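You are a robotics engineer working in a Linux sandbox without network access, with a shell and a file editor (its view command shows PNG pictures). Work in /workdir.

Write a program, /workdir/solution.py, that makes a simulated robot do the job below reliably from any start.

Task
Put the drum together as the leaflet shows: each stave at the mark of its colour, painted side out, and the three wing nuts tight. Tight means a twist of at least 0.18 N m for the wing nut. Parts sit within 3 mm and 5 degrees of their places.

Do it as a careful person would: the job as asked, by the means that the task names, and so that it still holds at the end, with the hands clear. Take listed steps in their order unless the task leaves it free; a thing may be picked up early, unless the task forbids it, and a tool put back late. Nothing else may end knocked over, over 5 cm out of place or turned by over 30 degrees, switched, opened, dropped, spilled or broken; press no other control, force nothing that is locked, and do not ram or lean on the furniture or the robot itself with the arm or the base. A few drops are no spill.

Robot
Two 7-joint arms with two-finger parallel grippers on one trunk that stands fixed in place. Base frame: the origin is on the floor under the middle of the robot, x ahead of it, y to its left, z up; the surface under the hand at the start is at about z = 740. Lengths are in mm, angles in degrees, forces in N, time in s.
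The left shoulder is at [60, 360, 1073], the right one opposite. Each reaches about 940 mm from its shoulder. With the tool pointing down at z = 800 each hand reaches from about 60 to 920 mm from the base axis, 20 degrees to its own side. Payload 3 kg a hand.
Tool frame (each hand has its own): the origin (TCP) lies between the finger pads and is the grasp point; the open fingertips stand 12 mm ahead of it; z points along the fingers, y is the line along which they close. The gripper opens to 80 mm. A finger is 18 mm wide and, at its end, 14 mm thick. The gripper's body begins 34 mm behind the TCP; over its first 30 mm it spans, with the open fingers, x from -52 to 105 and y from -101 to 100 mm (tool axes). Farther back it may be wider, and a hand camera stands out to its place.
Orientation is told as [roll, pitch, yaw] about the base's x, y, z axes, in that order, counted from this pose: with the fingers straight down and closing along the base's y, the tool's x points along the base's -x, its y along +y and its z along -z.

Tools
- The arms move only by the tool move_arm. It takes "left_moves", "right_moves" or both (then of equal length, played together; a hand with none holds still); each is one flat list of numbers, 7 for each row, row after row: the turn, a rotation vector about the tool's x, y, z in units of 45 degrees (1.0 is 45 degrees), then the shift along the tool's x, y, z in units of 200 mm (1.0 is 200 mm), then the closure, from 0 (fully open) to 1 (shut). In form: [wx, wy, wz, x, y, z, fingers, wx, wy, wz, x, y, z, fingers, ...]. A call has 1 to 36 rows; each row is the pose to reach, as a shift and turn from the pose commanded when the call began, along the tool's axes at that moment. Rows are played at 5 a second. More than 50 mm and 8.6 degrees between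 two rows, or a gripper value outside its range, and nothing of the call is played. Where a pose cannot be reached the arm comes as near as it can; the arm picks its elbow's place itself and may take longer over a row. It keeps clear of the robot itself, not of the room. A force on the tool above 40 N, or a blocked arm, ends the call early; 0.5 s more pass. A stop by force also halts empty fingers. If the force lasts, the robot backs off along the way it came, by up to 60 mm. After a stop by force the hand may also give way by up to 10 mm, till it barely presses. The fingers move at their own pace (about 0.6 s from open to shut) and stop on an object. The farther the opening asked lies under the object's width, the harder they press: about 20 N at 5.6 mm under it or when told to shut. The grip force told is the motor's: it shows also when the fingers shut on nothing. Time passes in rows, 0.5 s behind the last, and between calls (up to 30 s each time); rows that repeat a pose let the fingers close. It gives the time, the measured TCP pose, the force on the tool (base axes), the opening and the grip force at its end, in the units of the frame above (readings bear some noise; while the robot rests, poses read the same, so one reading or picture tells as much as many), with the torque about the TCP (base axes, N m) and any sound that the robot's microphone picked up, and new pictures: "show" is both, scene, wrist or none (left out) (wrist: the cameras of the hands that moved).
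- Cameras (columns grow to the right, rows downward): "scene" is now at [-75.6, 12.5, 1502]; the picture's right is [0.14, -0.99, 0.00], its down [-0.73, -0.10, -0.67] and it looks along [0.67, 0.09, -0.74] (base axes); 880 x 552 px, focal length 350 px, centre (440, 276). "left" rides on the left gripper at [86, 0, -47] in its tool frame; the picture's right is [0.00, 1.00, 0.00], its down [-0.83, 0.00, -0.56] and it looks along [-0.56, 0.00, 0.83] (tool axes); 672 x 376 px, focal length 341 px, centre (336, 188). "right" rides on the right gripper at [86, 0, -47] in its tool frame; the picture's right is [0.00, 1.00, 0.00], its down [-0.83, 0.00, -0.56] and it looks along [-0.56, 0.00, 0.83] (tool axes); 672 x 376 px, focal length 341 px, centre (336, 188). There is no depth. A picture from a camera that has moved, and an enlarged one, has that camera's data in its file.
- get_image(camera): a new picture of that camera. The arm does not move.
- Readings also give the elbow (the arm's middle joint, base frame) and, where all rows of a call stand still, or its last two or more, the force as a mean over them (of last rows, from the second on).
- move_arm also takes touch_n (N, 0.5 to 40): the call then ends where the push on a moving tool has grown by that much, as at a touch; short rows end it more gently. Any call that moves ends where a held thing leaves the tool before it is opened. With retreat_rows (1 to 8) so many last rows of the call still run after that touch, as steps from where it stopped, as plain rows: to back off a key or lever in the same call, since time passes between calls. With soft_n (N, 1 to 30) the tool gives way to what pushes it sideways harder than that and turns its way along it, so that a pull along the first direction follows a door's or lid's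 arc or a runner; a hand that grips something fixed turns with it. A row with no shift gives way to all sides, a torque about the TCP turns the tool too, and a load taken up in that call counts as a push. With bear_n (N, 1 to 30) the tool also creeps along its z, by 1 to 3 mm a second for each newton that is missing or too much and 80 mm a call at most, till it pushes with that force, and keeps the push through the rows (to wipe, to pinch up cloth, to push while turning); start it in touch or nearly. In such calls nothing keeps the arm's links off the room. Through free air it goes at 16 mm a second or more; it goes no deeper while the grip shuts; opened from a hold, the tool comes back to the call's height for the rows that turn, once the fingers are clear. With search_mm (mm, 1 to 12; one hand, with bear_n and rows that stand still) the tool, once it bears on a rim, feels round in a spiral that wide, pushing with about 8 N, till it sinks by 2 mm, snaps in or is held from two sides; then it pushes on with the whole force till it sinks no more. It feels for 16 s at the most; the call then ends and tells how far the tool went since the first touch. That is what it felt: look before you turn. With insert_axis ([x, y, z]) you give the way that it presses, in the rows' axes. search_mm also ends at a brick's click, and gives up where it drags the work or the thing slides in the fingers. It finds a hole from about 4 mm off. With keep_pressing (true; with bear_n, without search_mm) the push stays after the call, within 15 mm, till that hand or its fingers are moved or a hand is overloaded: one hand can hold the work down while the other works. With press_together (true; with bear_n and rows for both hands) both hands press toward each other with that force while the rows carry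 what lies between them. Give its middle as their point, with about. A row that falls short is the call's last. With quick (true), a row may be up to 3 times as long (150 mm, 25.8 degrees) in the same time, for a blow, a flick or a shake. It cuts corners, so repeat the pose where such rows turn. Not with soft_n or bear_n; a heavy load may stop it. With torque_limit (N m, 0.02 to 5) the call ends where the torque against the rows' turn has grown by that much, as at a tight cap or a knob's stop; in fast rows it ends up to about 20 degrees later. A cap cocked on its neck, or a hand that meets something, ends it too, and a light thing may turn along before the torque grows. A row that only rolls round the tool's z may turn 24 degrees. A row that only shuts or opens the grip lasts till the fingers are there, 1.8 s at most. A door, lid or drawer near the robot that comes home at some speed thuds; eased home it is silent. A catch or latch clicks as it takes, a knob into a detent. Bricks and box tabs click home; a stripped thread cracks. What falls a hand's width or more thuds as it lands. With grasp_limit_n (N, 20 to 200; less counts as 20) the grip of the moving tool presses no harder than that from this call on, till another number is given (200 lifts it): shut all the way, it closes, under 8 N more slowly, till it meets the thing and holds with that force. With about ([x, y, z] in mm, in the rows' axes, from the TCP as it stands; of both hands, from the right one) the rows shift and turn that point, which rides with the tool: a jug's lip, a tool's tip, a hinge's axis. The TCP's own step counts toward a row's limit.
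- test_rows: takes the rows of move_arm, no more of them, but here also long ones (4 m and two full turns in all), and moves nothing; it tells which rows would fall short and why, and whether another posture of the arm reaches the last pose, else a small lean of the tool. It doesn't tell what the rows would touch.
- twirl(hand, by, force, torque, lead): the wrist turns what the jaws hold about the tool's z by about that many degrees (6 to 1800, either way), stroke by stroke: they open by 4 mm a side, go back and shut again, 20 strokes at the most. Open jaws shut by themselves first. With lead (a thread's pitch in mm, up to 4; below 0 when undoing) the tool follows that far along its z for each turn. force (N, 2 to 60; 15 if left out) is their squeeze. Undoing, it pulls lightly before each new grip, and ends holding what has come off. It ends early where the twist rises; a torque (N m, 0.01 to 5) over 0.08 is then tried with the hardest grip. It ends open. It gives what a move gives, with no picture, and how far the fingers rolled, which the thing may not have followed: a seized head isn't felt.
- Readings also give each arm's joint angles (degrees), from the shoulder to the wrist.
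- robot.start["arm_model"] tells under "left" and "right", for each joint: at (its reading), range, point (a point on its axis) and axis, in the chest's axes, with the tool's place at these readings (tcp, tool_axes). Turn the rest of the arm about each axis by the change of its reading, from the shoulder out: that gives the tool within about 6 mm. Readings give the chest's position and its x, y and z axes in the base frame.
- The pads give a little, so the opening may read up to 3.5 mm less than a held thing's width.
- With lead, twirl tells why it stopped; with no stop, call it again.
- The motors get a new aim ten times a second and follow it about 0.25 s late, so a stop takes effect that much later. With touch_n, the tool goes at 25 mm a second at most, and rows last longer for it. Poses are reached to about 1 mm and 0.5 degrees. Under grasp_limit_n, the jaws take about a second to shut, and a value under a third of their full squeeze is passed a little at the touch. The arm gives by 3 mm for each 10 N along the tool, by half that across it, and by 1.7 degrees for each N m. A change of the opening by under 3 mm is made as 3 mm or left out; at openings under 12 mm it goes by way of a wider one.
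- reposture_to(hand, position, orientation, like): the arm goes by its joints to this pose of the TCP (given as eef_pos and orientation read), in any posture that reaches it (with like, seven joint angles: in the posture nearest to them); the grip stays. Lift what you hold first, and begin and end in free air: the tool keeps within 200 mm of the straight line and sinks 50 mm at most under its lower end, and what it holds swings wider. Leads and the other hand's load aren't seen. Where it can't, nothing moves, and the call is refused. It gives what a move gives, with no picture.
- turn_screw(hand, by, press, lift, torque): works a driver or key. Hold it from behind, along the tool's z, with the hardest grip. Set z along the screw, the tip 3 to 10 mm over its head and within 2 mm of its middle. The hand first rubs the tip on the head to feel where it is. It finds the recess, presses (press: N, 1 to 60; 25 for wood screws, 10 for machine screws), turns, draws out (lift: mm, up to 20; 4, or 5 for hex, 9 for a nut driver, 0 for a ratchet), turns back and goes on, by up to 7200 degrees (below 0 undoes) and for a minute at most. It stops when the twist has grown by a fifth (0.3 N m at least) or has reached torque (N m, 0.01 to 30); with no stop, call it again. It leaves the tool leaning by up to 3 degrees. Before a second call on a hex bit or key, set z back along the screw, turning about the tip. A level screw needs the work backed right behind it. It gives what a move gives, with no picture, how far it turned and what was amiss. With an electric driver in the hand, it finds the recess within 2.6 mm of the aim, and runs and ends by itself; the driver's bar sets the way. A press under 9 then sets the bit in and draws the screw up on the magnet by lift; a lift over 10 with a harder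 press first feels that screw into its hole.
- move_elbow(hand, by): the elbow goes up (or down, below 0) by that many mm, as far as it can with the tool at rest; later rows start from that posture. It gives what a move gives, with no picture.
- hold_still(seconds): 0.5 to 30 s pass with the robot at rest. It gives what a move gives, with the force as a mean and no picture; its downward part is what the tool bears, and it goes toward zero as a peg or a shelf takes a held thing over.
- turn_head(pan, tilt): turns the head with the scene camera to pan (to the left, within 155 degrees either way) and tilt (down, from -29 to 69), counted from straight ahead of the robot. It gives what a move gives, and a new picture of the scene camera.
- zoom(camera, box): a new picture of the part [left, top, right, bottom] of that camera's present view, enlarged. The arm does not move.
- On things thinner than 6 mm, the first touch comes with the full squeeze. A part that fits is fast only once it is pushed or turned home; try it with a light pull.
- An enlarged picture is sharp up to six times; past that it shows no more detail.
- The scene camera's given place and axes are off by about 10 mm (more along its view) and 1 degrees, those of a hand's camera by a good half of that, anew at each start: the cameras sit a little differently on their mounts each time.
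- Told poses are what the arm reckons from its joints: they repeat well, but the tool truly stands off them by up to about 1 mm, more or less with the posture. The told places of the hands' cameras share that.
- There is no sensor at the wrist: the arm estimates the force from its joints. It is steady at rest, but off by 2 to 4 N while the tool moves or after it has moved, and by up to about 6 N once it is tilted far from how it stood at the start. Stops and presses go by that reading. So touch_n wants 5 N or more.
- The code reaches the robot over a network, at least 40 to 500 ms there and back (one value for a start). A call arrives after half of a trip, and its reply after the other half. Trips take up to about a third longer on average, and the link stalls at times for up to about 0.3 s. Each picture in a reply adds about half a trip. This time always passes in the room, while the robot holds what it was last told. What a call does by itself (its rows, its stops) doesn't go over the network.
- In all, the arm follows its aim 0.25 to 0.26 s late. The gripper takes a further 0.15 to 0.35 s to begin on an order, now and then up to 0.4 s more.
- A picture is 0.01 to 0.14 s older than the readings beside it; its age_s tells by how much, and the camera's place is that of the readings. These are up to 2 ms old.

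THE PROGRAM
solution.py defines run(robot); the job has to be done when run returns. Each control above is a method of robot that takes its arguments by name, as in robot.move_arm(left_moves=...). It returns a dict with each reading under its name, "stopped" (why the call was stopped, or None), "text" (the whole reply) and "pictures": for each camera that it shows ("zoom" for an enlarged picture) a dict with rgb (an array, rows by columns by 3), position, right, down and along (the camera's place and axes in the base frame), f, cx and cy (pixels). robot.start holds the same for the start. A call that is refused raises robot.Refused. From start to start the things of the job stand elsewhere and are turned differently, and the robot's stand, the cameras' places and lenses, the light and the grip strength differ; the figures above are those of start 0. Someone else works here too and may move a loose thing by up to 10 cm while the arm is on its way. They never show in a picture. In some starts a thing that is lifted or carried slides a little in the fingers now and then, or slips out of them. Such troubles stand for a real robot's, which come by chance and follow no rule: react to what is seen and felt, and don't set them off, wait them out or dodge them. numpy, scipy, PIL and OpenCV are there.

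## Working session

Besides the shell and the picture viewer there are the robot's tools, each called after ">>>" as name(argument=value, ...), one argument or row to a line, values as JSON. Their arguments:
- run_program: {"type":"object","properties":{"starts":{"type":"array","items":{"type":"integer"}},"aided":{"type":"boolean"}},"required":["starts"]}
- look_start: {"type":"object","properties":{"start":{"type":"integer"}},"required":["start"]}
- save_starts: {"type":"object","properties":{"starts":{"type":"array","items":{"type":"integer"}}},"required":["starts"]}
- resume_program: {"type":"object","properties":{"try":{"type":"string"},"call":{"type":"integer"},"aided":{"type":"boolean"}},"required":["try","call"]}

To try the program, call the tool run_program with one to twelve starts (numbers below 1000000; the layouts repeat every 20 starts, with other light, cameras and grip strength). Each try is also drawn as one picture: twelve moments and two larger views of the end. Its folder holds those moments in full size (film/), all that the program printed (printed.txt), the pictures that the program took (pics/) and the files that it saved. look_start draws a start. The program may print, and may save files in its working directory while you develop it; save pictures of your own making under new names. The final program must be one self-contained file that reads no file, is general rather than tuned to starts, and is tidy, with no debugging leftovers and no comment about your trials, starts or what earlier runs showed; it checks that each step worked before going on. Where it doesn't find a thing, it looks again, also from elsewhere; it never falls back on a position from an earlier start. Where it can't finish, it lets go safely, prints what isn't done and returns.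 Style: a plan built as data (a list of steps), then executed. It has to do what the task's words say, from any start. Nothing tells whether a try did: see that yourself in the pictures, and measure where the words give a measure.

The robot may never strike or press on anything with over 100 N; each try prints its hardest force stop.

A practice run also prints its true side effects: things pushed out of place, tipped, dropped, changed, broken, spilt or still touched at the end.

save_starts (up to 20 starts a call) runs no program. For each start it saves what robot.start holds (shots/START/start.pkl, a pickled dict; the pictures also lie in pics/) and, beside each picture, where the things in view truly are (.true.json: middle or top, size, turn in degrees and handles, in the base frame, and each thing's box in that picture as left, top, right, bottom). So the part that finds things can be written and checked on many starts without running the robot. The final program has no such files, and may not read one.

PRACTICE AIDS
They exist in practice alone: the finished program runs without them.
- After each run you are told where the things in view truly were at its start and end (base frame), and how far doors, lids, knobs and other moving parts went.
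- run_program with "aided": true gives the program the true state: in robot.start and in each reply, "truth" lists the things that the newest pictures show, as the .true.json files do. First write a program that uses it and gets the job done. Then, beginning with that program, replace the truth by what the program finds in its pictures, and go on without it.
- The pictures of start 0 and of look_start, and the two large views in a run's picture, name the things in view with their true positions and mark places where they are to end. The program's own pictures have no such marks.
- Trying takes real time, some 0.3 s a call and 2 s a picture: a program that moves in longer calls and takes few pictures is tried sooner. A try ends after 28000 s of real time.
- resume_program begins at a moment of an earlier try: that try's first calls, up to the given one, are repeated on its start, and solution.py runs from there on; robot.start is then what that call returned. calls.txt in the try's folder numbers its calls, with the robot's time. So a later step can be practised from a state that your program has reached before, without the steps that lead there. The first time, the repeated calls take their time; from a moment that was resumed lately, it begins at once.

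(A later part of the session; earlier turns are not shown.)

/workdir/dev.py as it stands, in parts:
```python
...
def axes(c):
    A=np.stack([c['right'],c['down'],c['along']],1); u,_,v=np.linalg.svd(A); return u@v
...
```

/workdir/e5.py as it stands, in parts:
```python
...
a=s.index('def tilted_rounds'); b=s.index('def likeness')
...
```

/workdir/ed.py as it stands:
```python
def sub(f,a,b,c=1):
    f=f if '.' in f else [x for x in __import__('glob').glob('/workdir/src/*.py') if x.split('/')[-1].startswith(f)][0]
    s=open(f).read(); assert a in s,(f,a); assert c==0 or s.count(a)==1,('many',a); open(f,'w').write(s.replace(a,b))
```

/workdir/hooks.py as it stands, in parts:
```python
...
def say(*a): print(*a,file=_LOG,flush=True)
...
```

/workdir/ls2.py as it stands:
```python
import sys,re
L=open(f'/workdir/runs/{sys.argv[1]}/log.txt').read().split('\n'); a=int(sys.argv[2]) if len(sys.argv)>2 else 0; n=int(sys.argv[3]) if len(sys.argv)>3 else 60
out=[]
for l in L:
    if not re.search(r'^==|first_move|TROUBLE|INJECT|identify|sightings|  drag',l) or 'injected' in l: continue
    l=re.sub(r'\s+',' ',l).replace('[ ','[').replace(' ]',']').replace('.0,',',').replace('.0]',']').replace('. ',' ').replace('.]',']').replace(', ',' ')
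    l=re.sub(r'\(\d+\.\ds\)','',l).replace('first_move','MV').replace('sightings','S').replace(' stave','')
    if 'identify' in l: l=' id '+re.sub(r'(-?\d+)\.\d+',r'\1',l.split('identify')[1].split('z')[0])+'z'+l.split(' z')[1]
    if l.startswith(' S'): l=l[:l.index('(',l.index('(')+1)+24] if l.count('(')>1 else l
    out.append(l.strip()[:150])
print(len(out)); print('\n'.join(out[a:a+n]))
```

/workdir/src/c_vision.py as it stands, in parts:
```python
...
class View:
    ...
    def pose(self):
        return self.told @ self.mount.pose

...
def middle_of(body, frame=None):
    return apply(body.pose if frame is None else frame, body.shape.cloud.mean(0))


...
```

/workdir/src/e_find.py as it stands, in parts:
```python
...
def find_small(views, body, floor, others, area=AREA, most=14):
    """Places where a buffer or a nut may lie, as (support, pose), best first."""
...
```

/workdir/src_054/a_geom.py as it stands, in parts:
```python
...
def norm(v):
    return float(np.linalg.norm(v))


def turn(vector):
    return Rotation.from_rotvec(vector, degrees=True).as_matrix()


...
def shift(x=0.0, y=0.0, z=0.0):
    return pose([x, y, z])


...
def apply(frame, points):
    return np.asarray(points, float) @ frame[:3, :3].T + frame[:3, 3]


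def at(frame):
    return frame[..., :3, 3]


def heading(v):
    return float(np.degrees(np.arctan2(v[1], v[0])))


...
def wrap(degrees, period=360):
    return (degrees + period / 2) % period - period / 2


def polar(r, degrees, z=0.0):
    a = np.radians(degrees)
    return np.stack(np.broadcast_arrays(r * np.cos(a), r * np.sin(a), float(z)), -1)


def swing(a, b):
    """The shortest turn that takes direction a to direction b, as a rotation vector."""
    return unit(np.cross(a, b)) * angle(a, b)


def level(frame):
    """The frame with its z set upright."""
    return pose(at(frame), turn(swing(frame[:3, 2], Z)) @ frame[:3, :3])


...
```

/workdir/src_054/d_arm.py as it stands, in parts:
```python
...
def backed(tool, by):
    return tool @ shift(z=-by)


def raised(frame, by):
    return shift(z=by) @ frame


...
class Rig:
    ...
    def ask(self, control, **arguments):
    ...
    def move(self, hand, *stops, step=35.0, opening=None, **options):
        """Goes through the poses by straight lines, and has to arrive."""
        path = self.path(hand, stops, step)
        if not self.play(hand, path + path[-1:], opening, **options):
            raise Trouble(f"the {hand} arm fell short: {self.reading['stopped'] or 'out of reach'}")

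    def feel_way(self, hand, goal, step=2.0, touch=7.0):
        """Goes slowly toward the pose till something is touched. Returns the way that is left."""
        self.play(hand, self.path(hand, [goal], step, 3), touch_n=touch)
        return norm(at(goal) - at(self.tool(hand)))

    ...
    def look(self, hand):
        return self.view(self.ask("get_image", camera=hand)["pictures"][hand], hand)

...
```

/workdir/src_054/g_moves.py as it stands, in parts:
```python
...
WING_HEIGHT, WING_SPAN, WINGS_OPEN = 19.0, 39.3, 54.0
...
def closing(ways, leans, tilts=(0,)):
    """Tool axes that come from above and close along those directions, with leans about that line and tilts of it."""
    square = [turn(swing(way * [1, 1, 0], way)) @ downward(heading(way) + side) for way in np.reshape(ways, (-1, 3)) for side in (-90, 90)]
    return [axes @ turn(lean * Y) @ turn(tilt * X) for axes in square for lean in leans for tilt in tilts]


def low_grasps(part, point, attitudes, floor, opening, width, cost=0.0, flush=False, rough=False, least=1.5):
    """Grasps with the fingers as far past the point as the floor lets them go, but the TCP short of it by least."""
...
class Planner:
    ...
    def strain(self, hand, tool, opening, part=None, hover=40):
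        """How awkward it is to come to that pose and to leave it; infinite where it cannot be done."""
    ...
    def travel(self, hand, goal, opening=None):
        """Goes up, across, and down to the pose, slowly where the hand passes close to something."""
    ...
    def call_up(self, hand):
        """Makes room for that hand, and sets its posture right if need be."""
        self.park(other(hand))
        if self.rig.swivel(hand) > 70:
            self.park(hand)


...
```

```bash
cd /workdir && cat > e7.py <<'E'
from ed import sub
sub('g_','''    """By the tips of its wings; roughly also by its barrel, or aslant."""''','''    """By the tips of its wings if these are level; roughly also by its barrel, or aslant."""''')
sub('g_','''    wings, roll = heading(nut.pose[:, 2]) + 90, abs(nut.pose[2, 1])
    tips = (15.5 if nut.pose[2, 2] < -0.25 else 17.5) * Z
    out = low_grasps(nut, tips, closing(polar(1, wings), leans[:3] if roll > 0.12 else leans), floor, WINGS_OPEN, WING_SPAN - 3 * roll, 0, True)
    out += low_grasps(nut, 10 * Z, closing(polar(1, wings + 90), leans), floor, 42, 20, 0.3, True, True)
''','''    wings, tips = heading(nut.pose[:, 2]) + 90, (15.5 if nut.pose[2, 2] < -0.25 else 17.5) * Z
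    out = low_grasps(nut, 5.5 * Z, closing(polar(1, wings + 90), leans), floor, 46, 11, 0, True, True)
    if abs(nut.pose[2, 1]) < 0.15:
        out += low_grasps(nut, tips, closing(polar(1, wings), leans), floor, WINGS_OPEN, WING_SPAN, 0, True)
''')
sub('g_','''floor, 50, 35, 0, True, True)''','''floor, 50, 35, 0.5, True, True)''')
sub('g_','''        if grasp.rough:
            return [(0, axes)]
''','''        if grasp.rough:
            return [(0, turn(swing(axes[:, 0], Z * np.sign(axes[2, 0]))) @ axes)] * (part.kind == "nut") + [(1, axes)]
''')
E
python e7.py; cat ed.py; for r in 148 149 150 151 152; do echo == $r; python ls2.py 058_start$r 0 300 | grep -n -A3 -E "id +nut" | cut -c1-130 | head -24; done
```

```text
def sub(f,a,b,c=1):
    f=f if '.' in f else [x for x in __import__('glob').glob('/workdir/src/*.py') if x.split('/')[-1].startswith(f)][0]
    s=open(f).read(); assert a in s,(f,a); assert c==0 or s.count(a)==1,('many',a); open(f,'w').write(s.replace(a,b))
== 148
13:id  nut [632 -361 748 43 81 -43] z [0.56 -0.83 0] y [0.83 0.56 0]
14:id  nut [723 -333 739 1 -0 -173] z [-0.01 0 1] y [0.11 -0.99 0]
15:id  nut [797 -313 747 81 59 -82] z [-0.3 -0.95 0.01] y [0.95 -0.3 0]
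16-== step 0 red call 26 t 43.4
17-MV red [695 340 879 0 0 83] 2.25 left grasp [0 0 -4 0 12 0] seat
18-== step 1 red call 48 t 96.4
--
79:id  nut [593 -257 740 0 -0 -173] z [-0 0 1] y [0.11 -0.99 0]
80-== step 15 nut call 536 t 1061.5
81-MV nut [593 -258 741 0 -0 -174] 1.28 right grasp [-0 0 19 -0 0 180] seat
82-== step 16 nut call 561 t 1106.3
--
93:id  nut [754 -237 748 77 74 -97] z [-0.36 -0.93 -0] y [0.88 -0.34 -0.32]
94-== step 16 nut call 598 t 1185.5
95-MV nut [633 -361 748 44 82 -44] 2.14 right grasp [-7 0 16 -103 0 148] ('stage' [457 -216 744 17 31 -55])
96-INJECT [546.3 -224.6 798.6]
--
99:id  nut [545 -213 748 55 71 -27] z [0.56 -0.83 0] y [0.78 0.53 0.34]
100-== step 16 nut call 619 t 1229.3
101-MV nut [546 -214 749 56 72 -28] 2.22 right grasp [-5 2 15 -106 19 125] ('stage' [457 -216 744 21 27 -35])
102-!! TROUBLE the nut slipped from the fingers
== 149
13:id  nut [599 -241 747 -126 2 126] z [-1 0.04 -0] y [-0.04 -1 -0]
14:id  nut [681 -216 747 94 48 -94] z [-0.58 -0.81 0.01] y [0.81 -0.58 0.01]
15-S nut 4 area [665 -288] [(0.51 [665 -287 748])]
16:id  nut [666 -296 748 -75 67 74] z [-0.13 0.99 -0.03] y [-0.99 -0.13 0.02]
17-== step 0 red call 34 t 67.6
18-MV red [648 437 878 0 -0 82] 2.11 left grasp [0 0 -4 0 12 0] seat
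19-== step 1 red call 57 t 110.9
--
70:id  nut [677 -85 746 96 30 -82] z [-0.6 -0.8 0.01] y [0.76 -0.56 0.32]
71-== step 15 nut call 462 t 861.9
72-MV nut [600 -242 748 -126 2 126] 2.23 right grasp [-6 -0 15 117 0 -137] ('stage' [487 -156 744 14 32 -46])
73-INJECT [524.9 -136.6 797.2]
--
76:id  nut [501 -122 752 146 27 -82] z [-0.8 -0.3 -0.52] y [0.36 -0.93 -0.01]
77-== step 15 nut call 480 t 903.2
78-MV nut [677 -86 747 97 30 -83] 2.4 right grasp [-6 2 15 -106 18 126] ('stage' [410 344 744 3 34 26])
79-MV nut [415 345 739 -0 -0 27] 0.65 left grasp [0 0 19 0 -0 0] seat
--
93:id  nut [528 -212 752 -101 77 62] z [-0.23 0.86 -0.45] y [-0.97 -0.26 -0.01]
94-== step 16 nut call 563 t 1083.5
95-MV nut [529 -212 753 -102 78 62] 8.59 right grasp [-6 -0 10 0 -108 0] ('stage' [410 337 748 -47 81 46])
96-MV nut [411 338 752 -60 104 37] 4.29 left grasp [-10 -0 13 124 0 -130] ('stage' [420 346 744 49 6 -159])
--
107:id  nut [421 348 752 -73 98 45] z [0.24 0.85 -0.46] y [-0.96 0.27 0.01]
== 150
13:id  nut [550 -226 748 -11 88 11] z [0.97 0.25 0.01] y [-0.25 0.97 -0.01]
14:id  nut [677 -214 748 73 65 -74] z [-0.12 -0.99 0.01] y [0.99 -0.12 0]
15:id  nut [845 -237 748 -128 -0 126] z [-1 -0 -0.01] y [0 -1 -0.01]
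16-== step 0 red call 29 t 52.2
17-MV red [716 450 880 0 0 75] 2.03 left grasp [0 0 -4 0 12 0] seat
18-== step 1 red call 51 t 109.2
--
75:id  nut [672 -78 749 80 49 -62] z [-0.14 -0.99 0.03] y [0.94 -0.12 0.32]
76-== step 15 nut call 493 t 1030.5
77-MV nut [846 -238 749 -128 -1 126] 2.1 right grasp [-7 -0 16 104 0 -147] ('stage' [456 -81 745 13 32 -44])
78-MV nut [460 -85 740 0 -0 -45] 0.61 left grasp [0 0 19 -0 -0 -0] seat
--
88:id  nut [533 -197 749 -36 83 8] z [0.88 0.48 -0.01] y [-0.46 0.83 -0.31]
89-== step 16 nut call 570 t 1213.2
90-MV nut [533 -197 749 -36 83 8] 2.4 left grasp [-5 -2 15 108 17 -125] ('stage' [461 -112 745 -14 31 10])
91-MV nut [465 -110 740 0 0 11] 0.78 left grasp [-0 0 19 0 0 180] seat
== 151
13:id  nut [699 -306 748 124 3 -126] z [-1 -0.06 0.01] y [0.06 -1 -0]
14:id  nut [748 -289 748 91 51 -91] z [-0.53 -0.85 0] y [0.85 -0.53 0]
15:id  nut [881 -301 748 -62 74 62] z [0.16 0.99 -0.02] y [-0.99 0.16 0]
16-== step 0 red call 26 t 41.4
17-MV red [714 392 880 0 0 83] 2.27 left grasp [0 0 -4 0 12 0] seat
18-== step 1 red call 48 t 91.7
--
68:id  nut [586 -159 753 143 35 -79] z [-0.76 -0.38 -0.53] y [0.46 -0.89 -0.01]
69-== step 15 nut call 453 t 803.7
70-MV nut [748 -289 749 92 51 -92] 2.16 right grasp [-7 0 17 -103 0 148] ('stage' [505 279 745 -4 34 13])
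71-INJECT [592.1 -217.1 797.6]
--
80:id  nut [628 -223 748 94 34 -78] z [-0.53 -0.85 -0] y [0.81 -0.5 0.32]
81-== step 15 nut call 494 t 896.8
82-MV nut [628 -223 749 95 34 -79] 2.31 right grasp [-6 2 15 -108 17 125] ('stage' [505 279 745 2 34 31])
83-MV nut [510 280 740 -0 0 32] 1.56 left grasp [-0 -0 19 0 -0 -0] seat
== 152
13:id  nut [572 -276 748 35 84 -36] z [0.69 -0.72 0.01] y [0.72 0.69 -0]
14:id  nut [401 -306 748 -88 56 86] z [-0.42 0.91 -0.02] y [-0.91 -0.42 -0]
15:id  nut [722 -298 748 116 19 -117] z [-0.95 -0.33 0] y [0.33 -0.95 -0]
16-== step 0 red call 26 t 45.9
17-MV red [686 380 880 0 0 92] 2.34 left grasp [0 0 -4 0 12 0] seat
18-== step 1 red call 48 t 99.9
--
115:id  nut [770 -218 748 -119 -41 127] z [-0.95 -0.32 0] y [0.3 -0.89 -0.33]
116-== step 15 nut call 592 t 1284.2
117-MV nut [573 -276 748 36 84 -37] 2.19 right grasp [-7 -0 16 102 0 -148] ('stage' [560 -210 744 -52 1 171])
118-MV nut [555 -210 740 0 -0 178] 0.73 right grasp [0 0 19 0 -0 180] seat
--
131:id  nut [478 -280 748 -86 44 64] z [-0.25 0.97 -0] y [-0.91 -0.24 -0.35]
132-== step 16 nut call 672 t 1454.3
133-MV nut [771 -219 748 -120 -42 127] 2.49 right grasp [-5 -2 15 106 18 -125] ('stage' [405 282 744 2 35 -44])
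134-MV nut [410 280 740 -0 0 -46] 0.42 left grasp [0 0 19 0 -0 0] seat
--
148:id  nut [503 -297 749 34 85 -7] z [0.89 -0.45 -0.03] y [0.44 0.85 0.3]
149-== step 17 nut call 759 t 1640.9
150-MV nut [503 -297 750 35 85 -7] 2.59 right grasp [-5 1 15 -110 17 124] ('stage' [423 -175 744 25 25 -53])
151-MV nut [425 -180 740 0 0 -54] 0.44 right grasp [0 0 19 0 0 180] seat
```

```bash
cd /workdir && cat > e7.py <<'E'
from ed import sub
sub('g_','''            return [(0, turn(swing(axes[:, 0], Z * np.sign(axes[2, 0]))) @ axes)] * (part.kind == "nut") + [(1, axes)]
''','''            return [(0, axes @ turn(wrap(heading(axes[2]), 180) * Z)), (1, axes)]
''')
sub('g_','''A small part is set upright if it can be.
''','''A small part is set upright if it
        can be, and else laid with its wings level.
''')
E
python e7.py; grep -n "def wrap" -A3 src/a_geom.py; ls runs/058_start148/ | grep state | tail -8;  ls runs/058_start151/ | grep state | tail -8; cat build.py | head -50
```

```text
92:def wrap(degrees, period=360):
93-    return (degrees + period / 2) % period - period / 2
94-
95-
state_99_0569.bin
state_99_0608.bin
state_99_0631.bin
state_99_0733.bin
state_99_0786.bin
state_99_0835.bin
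state_99_0887.bin
state_99_0936.bin
state_99_0393.bin
state_99_0439.bin
state_99_0465.bin
state_99_0624.bin
state_99_0670.bin
state_99_0725.bin
state_99_0780.bin
state_99_0835.bin
"""build.py [final] | [stop=N] [state=file] [patch=file]"""
import sys,glob,base64
A=dict(a.split('=',1) if '=' in a else (a,1) for a in sys.argv[1:])
s=''.join(open(f).read() for f in sorted(glob.glob('/workdir/src/*.py')))
if 'final' not in A:
    st=base64.b64encode(open(A['state'],'rb').read()).decode() if 'state' in A else ''
    s+=f"\nFIRST={int(A['state'][-8:-4]) if 'state' in A else 0}\nDROPS={A.get('drops',0)}\nFAIL1={A.get('fail1',0)}\nTIMES={A.get('times',1)}\nDROPMAX={A.get('rows',30)}\nDROPP={A.get('p',1)}\nDROPKIND={A.get('kinds','stave').split(',')}\nSTOP={A.get('stop',99)}\nSTATE={st!r}\nPATCH={open(A['patch']).read() if 'patch' in A else ''!r}\n"+open('/workdir/hooks.py').read()
open('/workdir/solution.py','w').write(s); compile(s,'solution.py','exec'); print(len(s.split('\n')),'lines')
```

```bash
cd /workdir && ls runs/058_start148/ | grep state_1[5-7]; python build.py state=runs/058_start148/state_99_0608.bin stop=18
```

```text
state_15_0500.bin
state_15_0536.bin
state_16_0561.bin
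state_16_0598.bin
state_16_0619.bin
state_16_0683.bin
state_17_0733.bin
state_17_0786.bin
state_17_0835.bin
state_17_0887.bin
state_17_0936.bin
state_17_0988.bin
2770 lines
```

>>> resume_program(
  try="runs/058_start148",
  call=608,
)

```text
start 148: the program ran to its end; ended at 2751 s after 556 calls; force stops 2, the hardest at 40 N; side effects: none; picture: runs/059_start148/film.png
truly, at the start (base frame, mm): drum base middle [644.0, 5.0, 840.0], turned -90.0 degrees; red stave middle [693.0, 340.0, 814.0], turned -97.0 degrees; white stave middle [729.0, 257.0, 814.0], turned -97.0 degrees; blue stave middle [764.0, 173.0, 814.0], turned -97.0 degrees; red stave middle [719.0, 179.0, 814.0], turned -97.0 degrees; white stave middle [784.0, 328.0, 814.0], turned -97.0 degrees; blue stave middle [683.0, 263.0, 814.0], turned -97.0 degrees; red stave middle [774.0, 251.0, 814.0], turned -97.0 degrees; white stave middle [673.0, 185.0, 814.0], turned -97.0 degrees; blue stave middle [739.0, 334.0, 814.0], turned -97.0 degrees; bearing ring middle [535.0, -199.0, 750.0], turned -85.0 degrees; drum head middle [725.0, -200.0, 751.0], turned -90.0 degrees; tension hoop middle [544.0, 266.0, 748.0], turned -60.0 degrees; buffer middle [537.0, -321.0, 746.0], turned -121.0 degrees; buffer middle [483.0, -360.0, 746.0], turned -167.0 degrees; buffer middle [696.0, -384.0, 746.0], turned 42.0 degrees
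truly, at the end (base frame, mm): drum base middle [644.0, 5.0, 840.0], turned -90.0 degrees; white stave middle [580.0, -36.0, 820.0], turned -51.0 degrees; blue stave middle [619.0, -58.0, 820.0], turned -10.0 degrees; blue stave middle [581.0, 47.0, 820.0], turned -130.0 degrees; red stave middle [566.0, 5.0, 820.0], turned -91.0 degrees; white stave middle [619.0, 69.0, 820.0], turned -169.0 degrees; bearing ring middle [631.0, 4.0, 890.0], turned -132.0 degrees; drum head middle [631.0, 5.0, 905.0], turned -75.0 degrees; tension hoop middle [642.0, 5.0, 911.0], turned -90.0 degrees; buffer middle [580.0, 90.0, 925.0], turned -38.0 degrees; buffer middle [728.0, 5.0, 925.0], turned 160.0 degrees; buffer middle [580.0, -81.0, 925.0], turned 14.0 degrees; wing nut middle [456.0, -223.0, 748.0], turned 1.0 degrees; wing nut middle [729.0, 5.0, 948.0], turned -160.0 degrees; wing nut middle [581.0, 91.0, 948.0], turned -116.0 degrees; red lunch pot middle [496.0, 620.0, 767.0], turned -90.0 degrees
the nut is not where it was
the right arm fell short: out of reach
the nut does not get to its place
the nut is not where it was
the nut is not where it was
the nut does not get to its place
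the nut is not where it was
the nut is not where it was
['nut', 'running down of the nuts', 'tightening of the nuts']
```

```bash
cd /workdir && python ls2.py 059_start148 0 45 | cut -c1-140; grep -n "first_move" -A22 runs/059_start148/log.txt | sed 's/  */ /g' | cut -c1-150 | head -60
```

```text
85
== survey call 608 t 1210.0
S nut 3 area [631 5] [(0.6 [551 -221 749])]
id  nut [545 -213 748 55 71 -27] z [0.57 -0.82 0] y [0.77 0.53 0.34]
== step 16 nut call 619 t 1229.3
MV nut [546 -214 749 56 72 -28] 1.31 right grasp [-4 4 6 -74 -61 61] ('stage' [453 -225 748 -27 87 27])
MV nut [453 -225 752 -35 112 22] 5.85 right grasp [-10 0 13 124 0 -130] ('stage' [457 -216 744 16 31 -54])
MV nut [457 -229 749 -36 91 63] 1.41 left grasp [-4 4 5 65 -78 -76] ('stage' [451 -223 748 -14 90 14])
MV nut [452 -222 752 -18 115 11] 5.02 right grasp [-10 0 13 -124 0 130] ('stage' [458 -215 744 21 29 -70])
MV nut [755 -238 749 78 74 -97] 1.42 right grasp [-4 -4 5 -64 -77 76] ('stage' [452 233 748 17 89 -17])
MV nut [452 233 752 22 115 -13] 4.93 right grasp [-10 0 13 124 -0 -130] ('stage' [455 232 744 6 34 -21])
!! TROUBLE the nut is not where it was
== survey call 681 t 1433.8
S nut 3 area [631 5] [(0.46 [468 242 748])]
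S nut 3 area [631 5] []
S nut 3 area [729 257] []
S nut 4 area [468 242] [(0.66 [467 242 749])]
id  nut [461 248 748 25 90 -53] z [0.64 -0.77 0.01] y [0.73 0.6 -0.32]
== step 16 nut call 702 t 1473.7
MV nut [462 249 749 25 90 -54] 1.38 left grasp [-4 -4 6 73 -62 -62] ('stage' [451 231 748 4 89 -4])
MV nut [452 231 752 5 116 -3] 4.78 left grasp [-10 -0 13 124 -0 -130] ('stage' [464 233 744 41 15 -135])
MV nut [451 234 748 -4 91 -25] 1.29 left grasp [-5 -4 5 74 -62 -62] ('stage' [451 232 748 10 90 -10])
MV nut [452 232 752 13 116 -8] 6.9 left grasp [-10 -0 13 124 0 -130] ('stage' [459 225 744 -23 29 74])
MV nut [460 240 753 36 113 -22] 6.43 right grasp [-10 -0 12 126 0 -129] ('stage' [456 233 744 10 33 -35])
MV nut [460 230 740 0 0 -36] 0.55 left grasp [0 -0 19 -0 -0 0] seat
!! TROUBLE the right arm fell short: out of reach
== survey call 756 t 1651.2
!! TROUBLE the right arm fell short: out of reach
== step 16 nut call 770 t 1673.8
MV nut [455 235 740 -1 -0 -35] 0.55 left grasp [0 -0 19 0 0 -0] seat
== step 17 nut call 795 t 1716.1
MV nut [455 -215 753 -38 113 23] 8.72 left grasp [-6 0 10 -146 0 105] ('stage' [459 -229 748 -63 73 64])
MV nut [459 -228 752 -81 93 51] 4.44 left grasp [-10 0 13 -124 0 130] ('stage' [459 225 744 -24 28 80])
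MV nut [462 -230 748 -52 86 77] 1.47 left grasp [-5 4 5 65 -77 -76] ('stage' [451 -219 748 7 90 -7])
MV nut [452 -219 752 9 116 -5] 4.44 right grasp [-10 0 13 124 -0 -130] ('stage' [457 -216 744 16 31 -52])
MV nut [449 -217 749 -15 90 -15] 1.29 right grasp [-4 -4 5 -65 -77 76] ('stage' [451 -220 748 0 91 -0])
MV nut [452 -220 752 1 116 -0] 5.69 right grasp [-10 0 13 -124 0 130] ('stage' [464 -224 744 -40 17 130])
MV nut [450 -222 749 26 87 3] 1.3 left grasp [-4 4 5 65 -77 -76] ('stage' [452 -225 748 -24 88 24])
MV nut [453 -224 752 -30 113 19] 7.61 right grasp [-10 -0 13 -124 0 130] ('stage' [457 -216 744 18 31 -58])
!! TROUBLE the nut does not get to its place
== survey call 871 t 1931.8
== step 17 nut call 885 t 1967.8
MV nut [458 -217 753 -54 108 33] 8.51 right grasp [-6 0 10 -0 -109 -0] ('stage' [461 -229 748 -76 65 76])
MV nut [461 -228 752 -96 82 60] 4.33 left grasp [-10 0 13 -124 0 130] ('stage' [463 234 744 37 19 -121])
!! TROUBLE the nut is not where it was
== survey call 907 t 2025.8
17: first_move nut [ 546. -214. 749. 56. 72. -28.] 1.31 right grasp [ -4. 4. 6. -74. -61. 61.] ('stage', [453.0, -225.0, 748.0, -27.0, 87.0, 27.0]) (1
18- # 620 l 22 t 1246.3 [382.0, 600.6, 1101.1] [0.1, 0.3, -0.3] F [1.1, -1.2, -1.8] M [0.01, 0.15, -0.06] w 80.0 0.0 
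19- # 621 r 21 t 1251.3 [547.8, -221.1, 791.2] [0.0, -9.1, 34.1] F [0.4, -1.7, -0.6] M [0.22, 0.13, 0.04] w 47.1 0.1 
20- spot nut 0.67 at [ 546.41 -213.98 748.39] moved [ 0.61 -0.33 -0.15] [-0.46 1.61 -0.43] (0.1s)
21- # 623 r 2 t 1253.2 [547.1, -219.9, 778.8] [0.0, -9.0, 34.1] F [0.0, -1.0, 1.7] M [0.07, 0.08, 0.06] w 47.1 0.1 
22- # 624 r 7 {'touch_n': 7.0} t 1255.4 [551.9, -216.3, 754.1] [0.0, -9.0, 34.1] F [-0.1, -2.0, 0.5] M [0.34, 0.07, 0.11] w 47.1 0.1 
23- # 625 r 5 {'touch_n': 5} t 1257.0 [551.9, -216.6, 753.7] [0.0, -9.0, 34.1] F [-0.1, -2.0, 0.6] M [0.33, 0.08, 0.11] w 47.1 0.1 ["stopped in row 4 
24- # 626 r 2 t 1258.7 [551.9, -216.5, 753.7] [0.0, -9.0, 34.1] F [0.1, -2.0, 0.5] M [0.33, 0.08, 0.1] w 15.2 41.2 
25- # 627 r 5 {'touch_n': 14} t 1260.5 [551.6, -216.9, 777.5] [0.0, -9.0, 34.1] F [-1.0, -2.4, -1.1] M [0.41, -0.07, 0.0] w 15.1 40.9 
26- # 628 r 15 t 1264.3 [454.8, -218.2, 777.5] [-0.4, 9.5, 124.3] F [-1.4, -1.8, -0.3] M [0.32, -0.13, 0.03] w 15.1 41.2 
27- track_held 0.2 [0.2] moved [ 0.51 0.26 -3.19 -1.39 9.55 -0.02] (0.2s)
28- # 630 r 6 {'touch_n': 7.0} t 1266.8 [455.0, -217.2, 756.5] [-1.9, 0.0, 124.8] F [-0.5, -2.9, -1.0] M [0.37, -0.1, 0.05] w 15.1 40.5 
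29- # 631 r 11 {'touch_n': 5} t 1268.6 [454.4, -217.7, 753.2] [-1.9, 0.0, 124.7] F [-0.3, -3.5, 0.2] M [0.51, 0.01, 0.03] w 15.1 40.6 ["stopped in row
30- # 632 r 2 t 1269.8 [454.3, -217.7, 753.8] [-1.9, 0.0, 124.7] F [0.0, -3.2, -1.7] M [0.49, -0.02, -0.02] w 15.1 41.3 
31- # 633 r 2 t 1271.3 [454.3, -217.7, 753.8] [-1.9, 0.0, 124.7] F [0.1, -3.2, -1.2] M [0.49, -0.01, -0.01] w 46.1 0.1 
32- # 634 r 5 t 1273.1 [452.9, -217.8, 792.1] [-1.9, 0.0, 124.7] F [-0.8, -2.5, 0.1] M [0.37, -0.01, 0.06] w 46.1 0.1 
33: first_move nut [ 453. -225. 752. -35. 112. 22.] 5.85 right grasp [ -10. 0. 13. 124. 0. -130.] ('stage', [457.0, -216.0, 744.0, 16.0, 31.0, -54.0])
34- # 635 r 16 t 1280.9 [481.7, -206.0, 811.9] [0.1, -29.0, -145.4] F [-1.2, -0.4, -0.8] M [0.18, 0.11, -0.02] w 54.1 0.1 
35- # 636 r 5 {'touch_n': 10} t 1282.6 [481.6, -204.6, 788.6] [0.1, -29.0, -145.5] F [-1.5, -2.3, 0.2] M [0.41, 0.05, -0.02] w 54.1 0.1 
36- spot nut 0.15 at [ 463.55 -223.08 752.08] moved [10.23 1.5 -0.02] [ 0.01 -0.52 32.27] (0.1s)
37: first_move nut [ 457. -229. 749. -36. 91. 63.] 1.41 left grasp [ -4. 4. 5. 65. -78. -76.] ('stage', [451.0, -223.0, 748.0, -14.0, 90.0, 14.0]) (10
38- # 638 r 36 {'touch_n': 10} t 1301.9 [482.6, -205.5, 966.7] [0.1, -29.0, -145.5] F [-0.2, -1.4, 0.5] M [0.37, 0.15, -0.15] w 54.1 0.2 
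39- # 639 r 27 {'touch_n': 10} t 1308.1 [482.8, -205.6, 1100.4] [0.1, -28.9, -145.5] F [-0.6, 0.7, -0.6] M [0.12, 0.08, 0.03] w 54.1 0.1 
40- # 640 r 24 t 1313.7 [405.9, -498.1, 1099.4] [3.1, 7.1, 55.0] F [-2.3, -2.4, 0.0] M [0.33, -0.15, 0.04] w 54.1 0.0 
41- # 641 r 10 t 1316.4 [379.4, -600.3, 1099.7] [0.1, 0.1, -0.1] F [-1.9, -0.9, 2.5] M [0.24, -0.15, 0.08] w 54.1 0.0 
42- # 642 r 1 t 1317.4 [379.4, -600.3, 1099.6] [0.1, 0.1, -0.1] F [-2.0, -0.8, 2.5] M [0.23, -0.15, 0.08] w 54.1 0.0 
43- # 644 r 6 t 1324.9 [379.8, -600.2, 1100.1] [-0.1, 0.0, 0.3] F [-0.7, -1.4, 0.5] M [0.22, 0.01, -0.08] w 54.1 0.0 
44- # 645 l 31 t 1332.3 [461.8, -225.7, 790.2] [0.2, 9.1, -27.2] F [1.5, -2.2, -1.1] M [0.0, 0.09, 0.01] w 45.9 0.0 
45- spot nut 0.65 at [ 458.16 -228.94 748.3 ] moved [ 1.48 0.46 -0.37] [ 1.05 -0.82 0.17] (0.1s)
46- # 647 l 2 t 1334.1 [462.1, -224.9, 780.2] [-0.1, 8.9, -26.9] F [1.9, -0.7, -0.3] M [-0.21, 0.23, 0.02] w 45.9 0.0 
47- # 648 l 7 {'touch_n': 7.0} t 1336.3 [458.4, -223.1, 753.5] [-0.1, 8.9, -26.9] F [1.0, -1.3, -0.4] M [-0.21, 0.11, 0.12] w 45.9 0.1 
48- # 649 l 4 {'touch_n': 5} t 1338.1 [458.6, -223.1, 753.2] [0.0, 8.9, -26.9] F [1.7, -1.3, -1.3] M [-0.01, 0.1, 0.02] w 45.9 0.3 ["stopped in row 4 
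49- # 650 l 2 t 1339.8 [458.6, -223.0, 753.2] [0.0, 8.9, -26.9] F [1.3, -1.1, -2.0] M [-0.02, 0.12, 0.03] w 15.6 41.0 
50- # 651 l 5 {'touch_n': 14} t 1341.6 [458.4, -223.7, 777.2] [0.0, 8.9, -26.9] F [1.1, -1.4, -3.3] M [-0.24, -0.07, -0.01] w 15.6 40.6 
51- # 652 l 5 t 1343.4 [528.3, -223.2, 796.4] [0.0, 9.0, -27.0] F [0.7, -1.0, -3.8] M [-0.09, 0.12, -0.07] w 15.6 40.8 
52- # 653 l 10 t 1346.2 [456.2, -217.2, 778.1] [-1.4, -10.0, -71.8] F [1.4, -2.9, -1.3] M [0.21, -0.04, 0.06] w 15.5 40.7 
53- track_held 0.29 [0.29] moved [-8.02 -0.37 8.86 -0.09 0.43 0.48] (0.1s)
54- # 655 l 4 {'touch_n': 7.0} t 1348.2 [452.7, -209.0, 766.0] [-1.5, -10.0, -71.8] F [0.7, -2.3, -1.1] M [0.01, 0.0, 0.25] w 15.5 40.7 
55- # 656 l 10 {'touch_n': 5} t 1351.0 [453.0, -207.7, 755.9] [-1.6, -10.3, -71.4] F [1.1, -2.0, -0.4] M [0.17, 0.16, 0.2] w 15.5 41.3 
56- # 657 l 2 t 1352.2 [453.1, -207.7, 757.1] [-1.5, -10.3, -71.4] F [1.2, -1.7, -0.7] M [0.06, -0.07, 0.16] w 15.5 41.0 
57- # 658 l 2 t 1353.7 [453.0, -207.6, 757.0] [-1.5, -10.3, -70.9] F [0.6, -1.9, -1.1] M [0.06, -0.19, 0.19] w 46.5 0.0 
58- # 659 l 5 t 1355.5 [451.6, -201.3, 795.1] [-1.5, -10.3, -70.9] F [-0.4, -1.8, -1.8] M [-0.09, -0.2, 0.05] w 46.5 0.0 
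59: first_move nut [ 452. -222. 752. -18. 115. 11.] 5.02 right grasp [ -10. 0. 13. -124. 0. 130.] ('stage', [458.0, -215.0, 744.0, 21.0, 29.0, -70.0])
60- # 660 l 31 t 1366.3 [382.6, 601.7, 1096.5] [-0.2, 0.1, -0.1] F [2.4, -1.7, -2.2] M [0.05, 0.11, 0.2] w 46.5 0.1 
61- # 661 r 23 t 1371.7 [462.0, -294.8, 1099.9] [15.9, -16.3, 153.2] F [-0.5, 0.1, 0.7] M [0.15, 0.01, 0.02] w 54.1 0.0 
62- # 662 r 15 t 1375.5 [484.9, -211.7, 788.3] [0.2, -29.0, -162.3] F [-2.2, -3.1, -1.5] M [0.39, -0.04, -0.06] w 54.1 0.1 
63- spot nut 0.73 at [ 455.27 -214.83 752.87] moved [2.99 7.66 0.77] [-0.64 1.67 19.14] (0.1s)
64: first_move nut [ 755. -238. 749. 78. 74. -97.] 1.42 right grasp [ -4. -4. 5. -64. -77. 76.] ('stage', [452.0, 233.0, 748.0, 17.0, 89.0, -17.0]) (1
65- # 664 r 26 t 1394.4 [677.5, -235.5, 911.5] [9.6, 10.4, 43.2] F [-2.0, -1.2, 1.2] M [0.29, -0.26, -0.01] w 46.1 0.1 
66- # 665 r 13 t 1397.8 [755.7, -244.4, 791.8] [-0.1, 9.0, -21.2] F [-0.4, -0.7, 0.1] M [0.2, -0.01, 0.02] w 46.1 0.0 
67- spot nut 0.65 at [ 754.87 -237.61 748.62] moved [ 0.18 -0.11 -0.33] [-0.66 0.11 0.25] (0.1s)
68- # 667 r 2 t 1399.5 [754.4, -243.5, 779.0] [0.3, 9.1, -21.1] F [-1.4, -1.5, -0.3] M [0.2, -0.03, 0.02] w 46.1 0.0 
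69- # 668 r 7 {'touch_n': 7.0} t 1401.7 [750.6, -241.6, 753.8] [-0.1, 9.0, -21.2] F [-0.7, -2.0, 0.2] M [0.4, 0.02, -0.04] w 46.1 0.0 
70- # 669 r 4 {'touch_n': 5} t 1403.3 [750.6, -241.5, 753.8] [-0.1, 9.0, -21.2] F [-0.7, -2.3, -0.9] M [0.4, 0.03, -0.05] w 46.1 0.0 ["stopped in row 
71- # 670 r 2 t 1404.9 [750.6, -241.4, 753.8] [-0.1, 9.0, -21.2] F [-0.2, -2.2, -0.7] M [0.39, 0.04, -0.06] w 15.2 40.5 
72- # 671 r 5 {'touch_n': 14} t 1406.6 [750.5, -242.3, 777.6] [-0.1, 9.0, -21.2] F [0.8, -1.5, 0.4] M [0.2, 0.14, -0.03] w 15.1 40.8 
73- # 672 r 5 t 1408.5 [715.5, -180.6, 797.8] [0.0, 9.0, -21.2] F [0.3, -0.4, -0.1] M [0.22, 0.06, 0.01] w 15.1 41.2 
74- # 673 r 31 t 1415.8 [455.6, 226.9, 777.2] [0.6, -9.7, 68.2] F [-0.9, -1.0, -0.3] M [0.14, -0.08, 0.07] w 15.1 41.0 
75- track_held 0.3 [0.3] moved [ 8.94 -0.52 -1.76 1.31 -1.9 -1.05] (0.2s)
76- # 675 r 6 {'touch_n': 7.0} t 1418.3 [458.5, 236.3, 758.1] [2.0, -7.8, 68.0] F [-2.9, -2.2, 1.2] M [0.2, -0.31, 0.03] w 15.1 40.8 
```

```bash
cd /workdir && cat hooks.py | cut -c1-220 | head -120
```

```text
# ======== development hooks
import pickle as _pk, zlib as _z, time as _t, traceback as _tb, base64 as _b64, io as _io
np.set_printoptions(precision=2,suppress=True,linewidth=200)
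_LOG=open('log.txt','w') if not globals().get('OFFLINE') else __import__('sys').stdout
np.set_printoptions(legacy='1.25')
def say(*a): print(*a,file=_LOG,flush=True)
def _six(T): return np.r_[at(T),turn_of(T)]
def _strip(o):
    if isinstance(o,dict): return {k:(('crc',_z.crc32(np.ascontiguousarray(v).tobytes())) if k=='rgb' else _strip(v)) for k,v in o.items()}
    return o
class _Rec:
    def __init__(s,robot): s.robot=robot; s.start=robot.start; s.Refused=robot.Refused; s.n=FIRST; s.f=open('calls.pkl','wb'); _pk.dump(dict(_strip(robot.start),first=FIRST),s.f)
    def __getattr__(s,name):
        def call(**k):
            s.n+=1
            try: r=getattr(s.robot,name)(**k)
            except s.robot.Refused as e:
                _pk.dump((name,k,str(e)),s.f); s.f.flush(); say('#',s.n,name,'REFUSED',e); raise
            _pk.dump((name,k,_strip(r)),s.f); s.f.flush()
            if name=='move_arm':
                h='left' if 'left_moves' in k else 'right'
                ex=[x for x in r['text'].split('\n') if not any(q in x for q in('clock','_eef_pos','_orientation','_contact_f','_moment','_gripper_','_joint an','_elbow','chest ','head pan','joints allow','stops so far',
                say('  #',s.n,h[0],len(k[h+'_moves'])//7,{a:b for a,b in k.items() if 'moves' not in a} or '','t',r['clock'],r[h+'_eef_pos'],r[h+'_orientation'],'F',r[h+'_contact_force'],'M',r[h+'_moment'],'w',r[h+'_grip
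            return r
        return call
_SHAPES={k:v for k,v in globals().items() if isinstance(v,Shape)}
_CLS={k:v for k,v in globals().items() if isinstance(v,type)}
class _P(_pk.Pickler):
    def persistent_id(s,o):
        if isinstance(o,Shape):
            for k,v in _SHAPES.items():
                if v is o: return 'S'+k
        if isinstance(o,type) and _CLS.get(o.__name__) is o and o.__name__ not in('cKDTree','Rotation'): return 'C'+o.__name__
        if hasattr(o,'Refused') and not isinstance(o,type): return 'R'
def _dump(w):
    w.bench.crowd=(None,None,None); w.rig.wide=dict(w.rig.wide); rgb=w.rig.wide['rgb']; w.rig.wide['rgb']=np.shape(rgb)
    rd=w.rig.reading; w.rig.reading={k:v for k,v in rd.items() if k not in('pictures','truth')}
    f=_io.BytesIO(); _P(f).dump(w); w.rig.wide['rgb']=rgb; return _z.compress(f.getvalue())
def _undump(data,robot):
    class U(_pk.Unpickler):
        def persistent_load(s,k): return robot if k=='R' else (_SHAPES if k[0]=='S' else _CLS)[k[1:]]
    w=U(_io.BytesIO(_z.decompress(data))).load(); w.rig.wide['rgb']=np.zeros(w.rig.wide['rgb'],np.uint8); return w
def _wrap(cls,name,after=None,before=None):
    f=getattr(cls,name)
    def g(s,*a,**k):
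        pre=before(s,*a,**k) if before else None; t=_t.process_time()
        r=f(s,*a,**k)
        if after: say(' ',name,*after(s,r,pre,*a,**k),'(%.1fs)'%(_t.process_time()-t))
        return r
    setattr(cls,name,g)
def _before_do(s,step):
    i=s.plan.index(step); n=getattr(s.rig.robot,'n',0); say('== step',i,step.name,'call',n,'t',s.rig.reading['clock'])
    if not globals().get('OFFLINE'): open('state_%02d_%04d.bin'%(i,n),'wb').write(_dump(s))
    if i>=STOP: raise SystemExit
_wrap(Worker,'do',before=_before_do)
def _before_survey(s):
    n=getattr(s.rig.robot,'n',0); say('== survey call',n,'t',s.rig.reading['clock'])
    if not globals().get('OFFLINE'): s.surveying=True; open('state_99_%04d.bin'%n,'wb').write(_dump(s)); s.surveying=False
_wrap(Worker,'survey',lambda s,r,p:(''.join('+' if x.done else '-' for x in s.plan),[b.name for b in s.bench.missing()]),_before_survey)
_wrap(Router,'first_move',lambda s,r,p,*a:(r.part.name,_six(r.part.pose).round(),round(r.cost,2),r.hand,'grasp',_six(r.grasp.tool@spin(Y,180)).round(),'seat' if r.seats else ('stage',_six(r.goal).round().tolist()),'PASS'
_wrap(Bench,'calibrate',lambda s,r,p,h,v:(h,_six(s.rig.mounts[h].pose),'base',_six(s.base.pose),[round(support([x],s.base,[]),2) for x in v],[round(support([x],x.fingers[HANDS.index(h)],[]),2) for x in v]))
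_wrap(Bench,'take_stock',lambda s,r,p,*a:(_six(s.rig.mounts['scene'].pose),s.marks,[(b.name,at(b.pose).round().tolist()) for b in s.bodies if b.kind!='stave']))
_wrap(Bench,'find_missing',lambda s,r,p,*a:([(b.name,_six(b.pose).round().tolist() if b.known else None) for b in p],),lambda s,*a:[b for b in s.parts if not b.known])
_wrap(Bench,'track_base',lambda s,r,p,sc,cl=None:(_six(s.base.pose),'sup',[round(support([v],s.base,s.bodies),2) for v in(sc,cl) if v],'scene off',_six(inv(pose(middle_of(s.base)))@sc.pose@inv(sc.told@s.rig.mounts['scene
_wrap(Bench,'track_held',lambda s,r,p,v,part:(round(r,2),[round(support([x],part,s.bodies),2) for x in v],'moved',_six(part.pose@inv(p))),lambda s,v,part:part.pose)
_wrap(Bench,'spot',lambda s,r,p,v,part,*a:(part.name,round(r[0],2),'at',at(r[1]),'moved',at(r[1])-at(p),turn_of(r[1]@inv(p))),lambda s,v,part,*a:part.pose)
_wrap(Worker,'pull_tight',lambda s,r,p,h,nut,*a:(h,r,_six(nut.pose),'idle',np.median(s.idle[h]).round(2)))
_wrap(Bench,'track_drag',lambda s,r,p,*a:(round(r,2),_six(s.base.pose)))
_wrap(Bench,'track_rack',lambda s,r,p,v:(_six(s.rack.pose),_six(p)),lambda s,v:s.rack.pose)
_wrap(Bench,'review',lambda s,r,p,v,parts:([b.name for b in parts if not b.known],))
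_wrap(Bench,'sightings',lambda s,r,p,v,part,fl,area:(part.kind,len(v),'area',np.mean(area,0).round(),[(round(q,2),middle_of(part,f).round().tolist()) for q,f in r[:4]]))
_wrap(Worker,'drag',lambda s,r,p,m:(_six(m.part.pose),))
_wrap(Bench,'identify',lambda s,r,p,v,kind,f:(kind,_six(f),'z',f[:3,2],'y',f[:3,1]))
_T=Trouble.__init__
def _ti(s,*a): _T(s,*a); say('!! TROUBLE',*a)
Trouble.__init__=_ti
_run=run
if globals().get('DROPS'):
    _play=Rig.play; _rng=None; _left={}; _count=[0]
    def _play2(s,hand,path,opening=None,**o):
        global _rng
        if _rng is None: _rng=np.random.default_rng(int(s.reading['clock']*977+s.robot.start['left_eef_pos'][0]*31+DROPS))
        part=s.held[hand]
        if part and part.kind in DROPKIND and len(path)>2 and opening is None:
            if part not in _left: _left[part]=int(_rng.integers(8,DROPMAX)) if _rng.random()<DROPP else 1e9
            if _left[part]<len(path):
                k=int(_left[part]); _count.append(part); _left[part]=int(_rng.integers(8,DROPMAX)) if _count.count(part)<TIMES else 1e9; aim=s.tool(hand); o.pop('touch_n',0)
                rows=[float(v) for i,f in enumerate(path[:k+2][:36]) for v in (*turn_of(inv(aim)@f)/45,*at(inv(aim)@f)/200,1.0 if i<min(k,34) else 1-(s.grip[hand]+8)/80)]
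                s.ask('move_arm',**{hand+'_moves':rows}); s.closure[hand]=rows[-1]; s.release(hand).known=False
                say('INJECT',at(s.tool(hand))); raise Dropped('injected drop')
            _left[part]-=len(path)
        return _play(s,hand,path,opening,**o)
    Rig.play=_play2
if globals().get('FAIL1'):
    _ex=Worker.explore; _n1=[0]
    def _ex2(s):
        _ex(s); _n1[0]+=1
        if _n1[0]==1: raise Trouble('forced second look')
    Worker.explore=_ex2
def _replan(w):
    w.__dict__.setdefault('idle',dict(left=[],right=[]))
    w.bench.__dict__.setdefault('ghosts',[]); w.__dict__.setdefault('origin',None); w.planner.__dict__.setdefault('tried',[]); w.bench.__dict__.setdefault('at_drum',w.rig.mounts['scene'])
    w.plan+=make_plan(w.bench.marks)[len(w.plan):]; w.router=Router(w.planner)
    for a,b in zip(w.plan,make_plan(w.bench.marks)): a.__dict__={**b.__dict__,**{k:v for k,v in a.__dict__.items() if k in('part','done')}}
    for p in w.bench.parts: p.__dict__.setdefault('covered',p.placed and p.kind!=[s.kind for s in w.plan if s.done][-1])
    for a in w.plan:
        if a.done and a.kind=='buffer': a.part.pose=w.bench.base.pose@a.seat
def run(robot):
    rec=_Rec(robot)
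    try:
        if STATE:
            w=_undump(_b64.b64decode(STATE),rec); w.rig.reading=robot.start; w.router=Router(w.planner); _replan(w); exec(PATCH,dict(globals(),w=w)); w.bench.__dict__.setdefault('ghosts',[]); w.__dict__.setdefault('origi
        else: _run(rec)
    except SystemExit: pass
    except Exception: say(_tb.format_exc()); print(_tb.format_exc()[-120:])
    say('cpu',_t.process_time())
_wrap(Bench,'review_drum',lambda s,r,p,v:(r,[(b.name[:6],b.known,round(support(v,b,s.bodies),2)) for b in s.parts if b.placed and not b.covered]))
```

```bash
cd /workdir && cat > p2.py <<'E'
rig,bench,planner=w.rig,w.bench,w.planner
nut=min((p for p in bench.parts if p.kind=='nut' and p.known and not p.placed),key=lambda p:norm(at(p.pose)-[546,-214,749]))
hand='right'; planner.call_up(hand)
def press(lean,opening,z,y,low):
    mid=apply(nut.pose,z*Z); wings=heading(nut.pose[:,2])+90
    p=mid*[1,1,0]+(bench.floor+10.25)*Z+polar(y,wings)
    tools=[pose(p,a)@shift(9*np.sign(round(a[2,0],3)),0,-12) for a in closing(polar(1,wings),[lean,-lean])]
    tool=min(tools,key=lambda t:planner.strain(hand,t,opening,nut))
    planner.travel(hand,backed(tool,38),opening)
    rig.move(hand,raised(tool,16))
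    left=rig.feel_way(hand,raised(tool,-low),1,5)
    say('PRESS lean',lean,'face rises along',round(float((tool[:3,0]*np.sign(tool[2,0]))@nut.pose[:3,2]),2),'height',(at(rig.tool(hand))-at(tool)))
    rig.move(hand,raised(rig.tool(hand),6),step=2)
    rig.move(hand,backed(tool,38),opening=54)
def show(n):
    for k in range(n):
        if k: rig.ask('hold_still',seconds=12)
        v=rig.look(hand)
        f=find_small([v],nut,bench.floor,bench.bodies,middle_of(nut)[:2]+[[-30],[30]])
        nut.pose=f[0][1]; say('NUT',round(f[0][0],2),at(nut.pose),'z',nut.pose[:3,2],'y',nut.pose[:3,1])
for lean in 9,20,43,9,29:
    press(lean,23,8,0,3); show(3)
    press(9,0,12,28,6.5); show(1)
raise SystemExit
E
python build.py state=runs/058_start148/state_16_0619.bin patch=p2.py
```

```text
2770 lines
```

>>> resume_program(
  try="runs/058_start148",
  call=619,
)

```text
start 148: the program ran to its end; ended at 1512 s after 85 calls; force stops 0; side effects: none; picture: runs/060_start148/film.png
truly, at the start (base frame, mm): drum base middle [644.0, 5.0, 840.0], turned -90.0 degrees; red stave middle [693.0, 340.0, 814.0], turned -97.0 degrees; white stave middle [729.0, 257.0, 814.0], turned -97.0 degrees; blue stave middle [764.0, 173.0, 814.0], turned -97.0 degrees; red stave middle [719.0, 179.0, 814.0], turned -97.0 degrees; white stave middle [784.0, 328.0, 814.0], turned -97.0 degrees; blue stave middle [683.0, 263.0, 814.0], turned -97.0 degrees; red stave middle [774.0, 251.0, 814.0], turned -97.0 degrees; white stave middle [673.0, 185.0, 814.0], turned -97.0 degrees; blue stave middle [739.0, 334.0, 814.0], turned -97.0 degrees; bearing ring middle [535.0, -199.0, 750.0], turned -85.0 degrees; drum head middle [725.0, -200.0, 751.0], turned -90.0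 degrees; tension hoop middle [544.0, 266.0, 748.0], turned -60.0 degrees; buffer middle [537.0, -321.0, 746.0], turned -121.0 degrees; buffer middle [483.0, -360.0, 746.0], turned -167.0 degrees; buffer middle [696.0, -384.0, 746.0], turned 42.0 degrees
truly, at the end (base frame, mm): drum base middle [644.0, 5.0, 840.0], turned -90.0 degrees; white stave middle [581.0, -36.0, 820.0], turned -51.0 degrees; blue stave middle [619.0, -58.0, 820.0], turned -10.0 degrees; red stave middle [663.0, -51.0, 820.0], turned 30.0 degrees; blue stave middle [582.0, 46.0, 820.0], turned -130.0 degrees; red stave middle [566.0, 5.0, 820.0], turned -91.0 degrees; white stave middle [620.0, 68.0, 820.0], turned -170.0 degrees; bearing ring middle [632.0, 4.0, 889.0], turned -133.0 degrees; drum head middle [632.0, 5.0, 905.0], turned -75.0 degrees; tension hoop middle [643.0, 5.0, 911.0], turned -90.0 degrees; buffer middle [582.0, 91.0, 925.0], turned -36.0 degrees; buffer middle [729.0, 4.0, 925.0], turned 160.0 degrees; buffer middle [580.0, -81.0, 925.0], turned 14.0 degrees; wing nut middle [555.0, -221.0, 748.0], turned 32.0 degrees; wing nut middle [729.0, 4.0, 948.0], turned -160.0 degrees; wing nut middle [751.0, -249.0, 748.0], turned -21.0 degrees
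```

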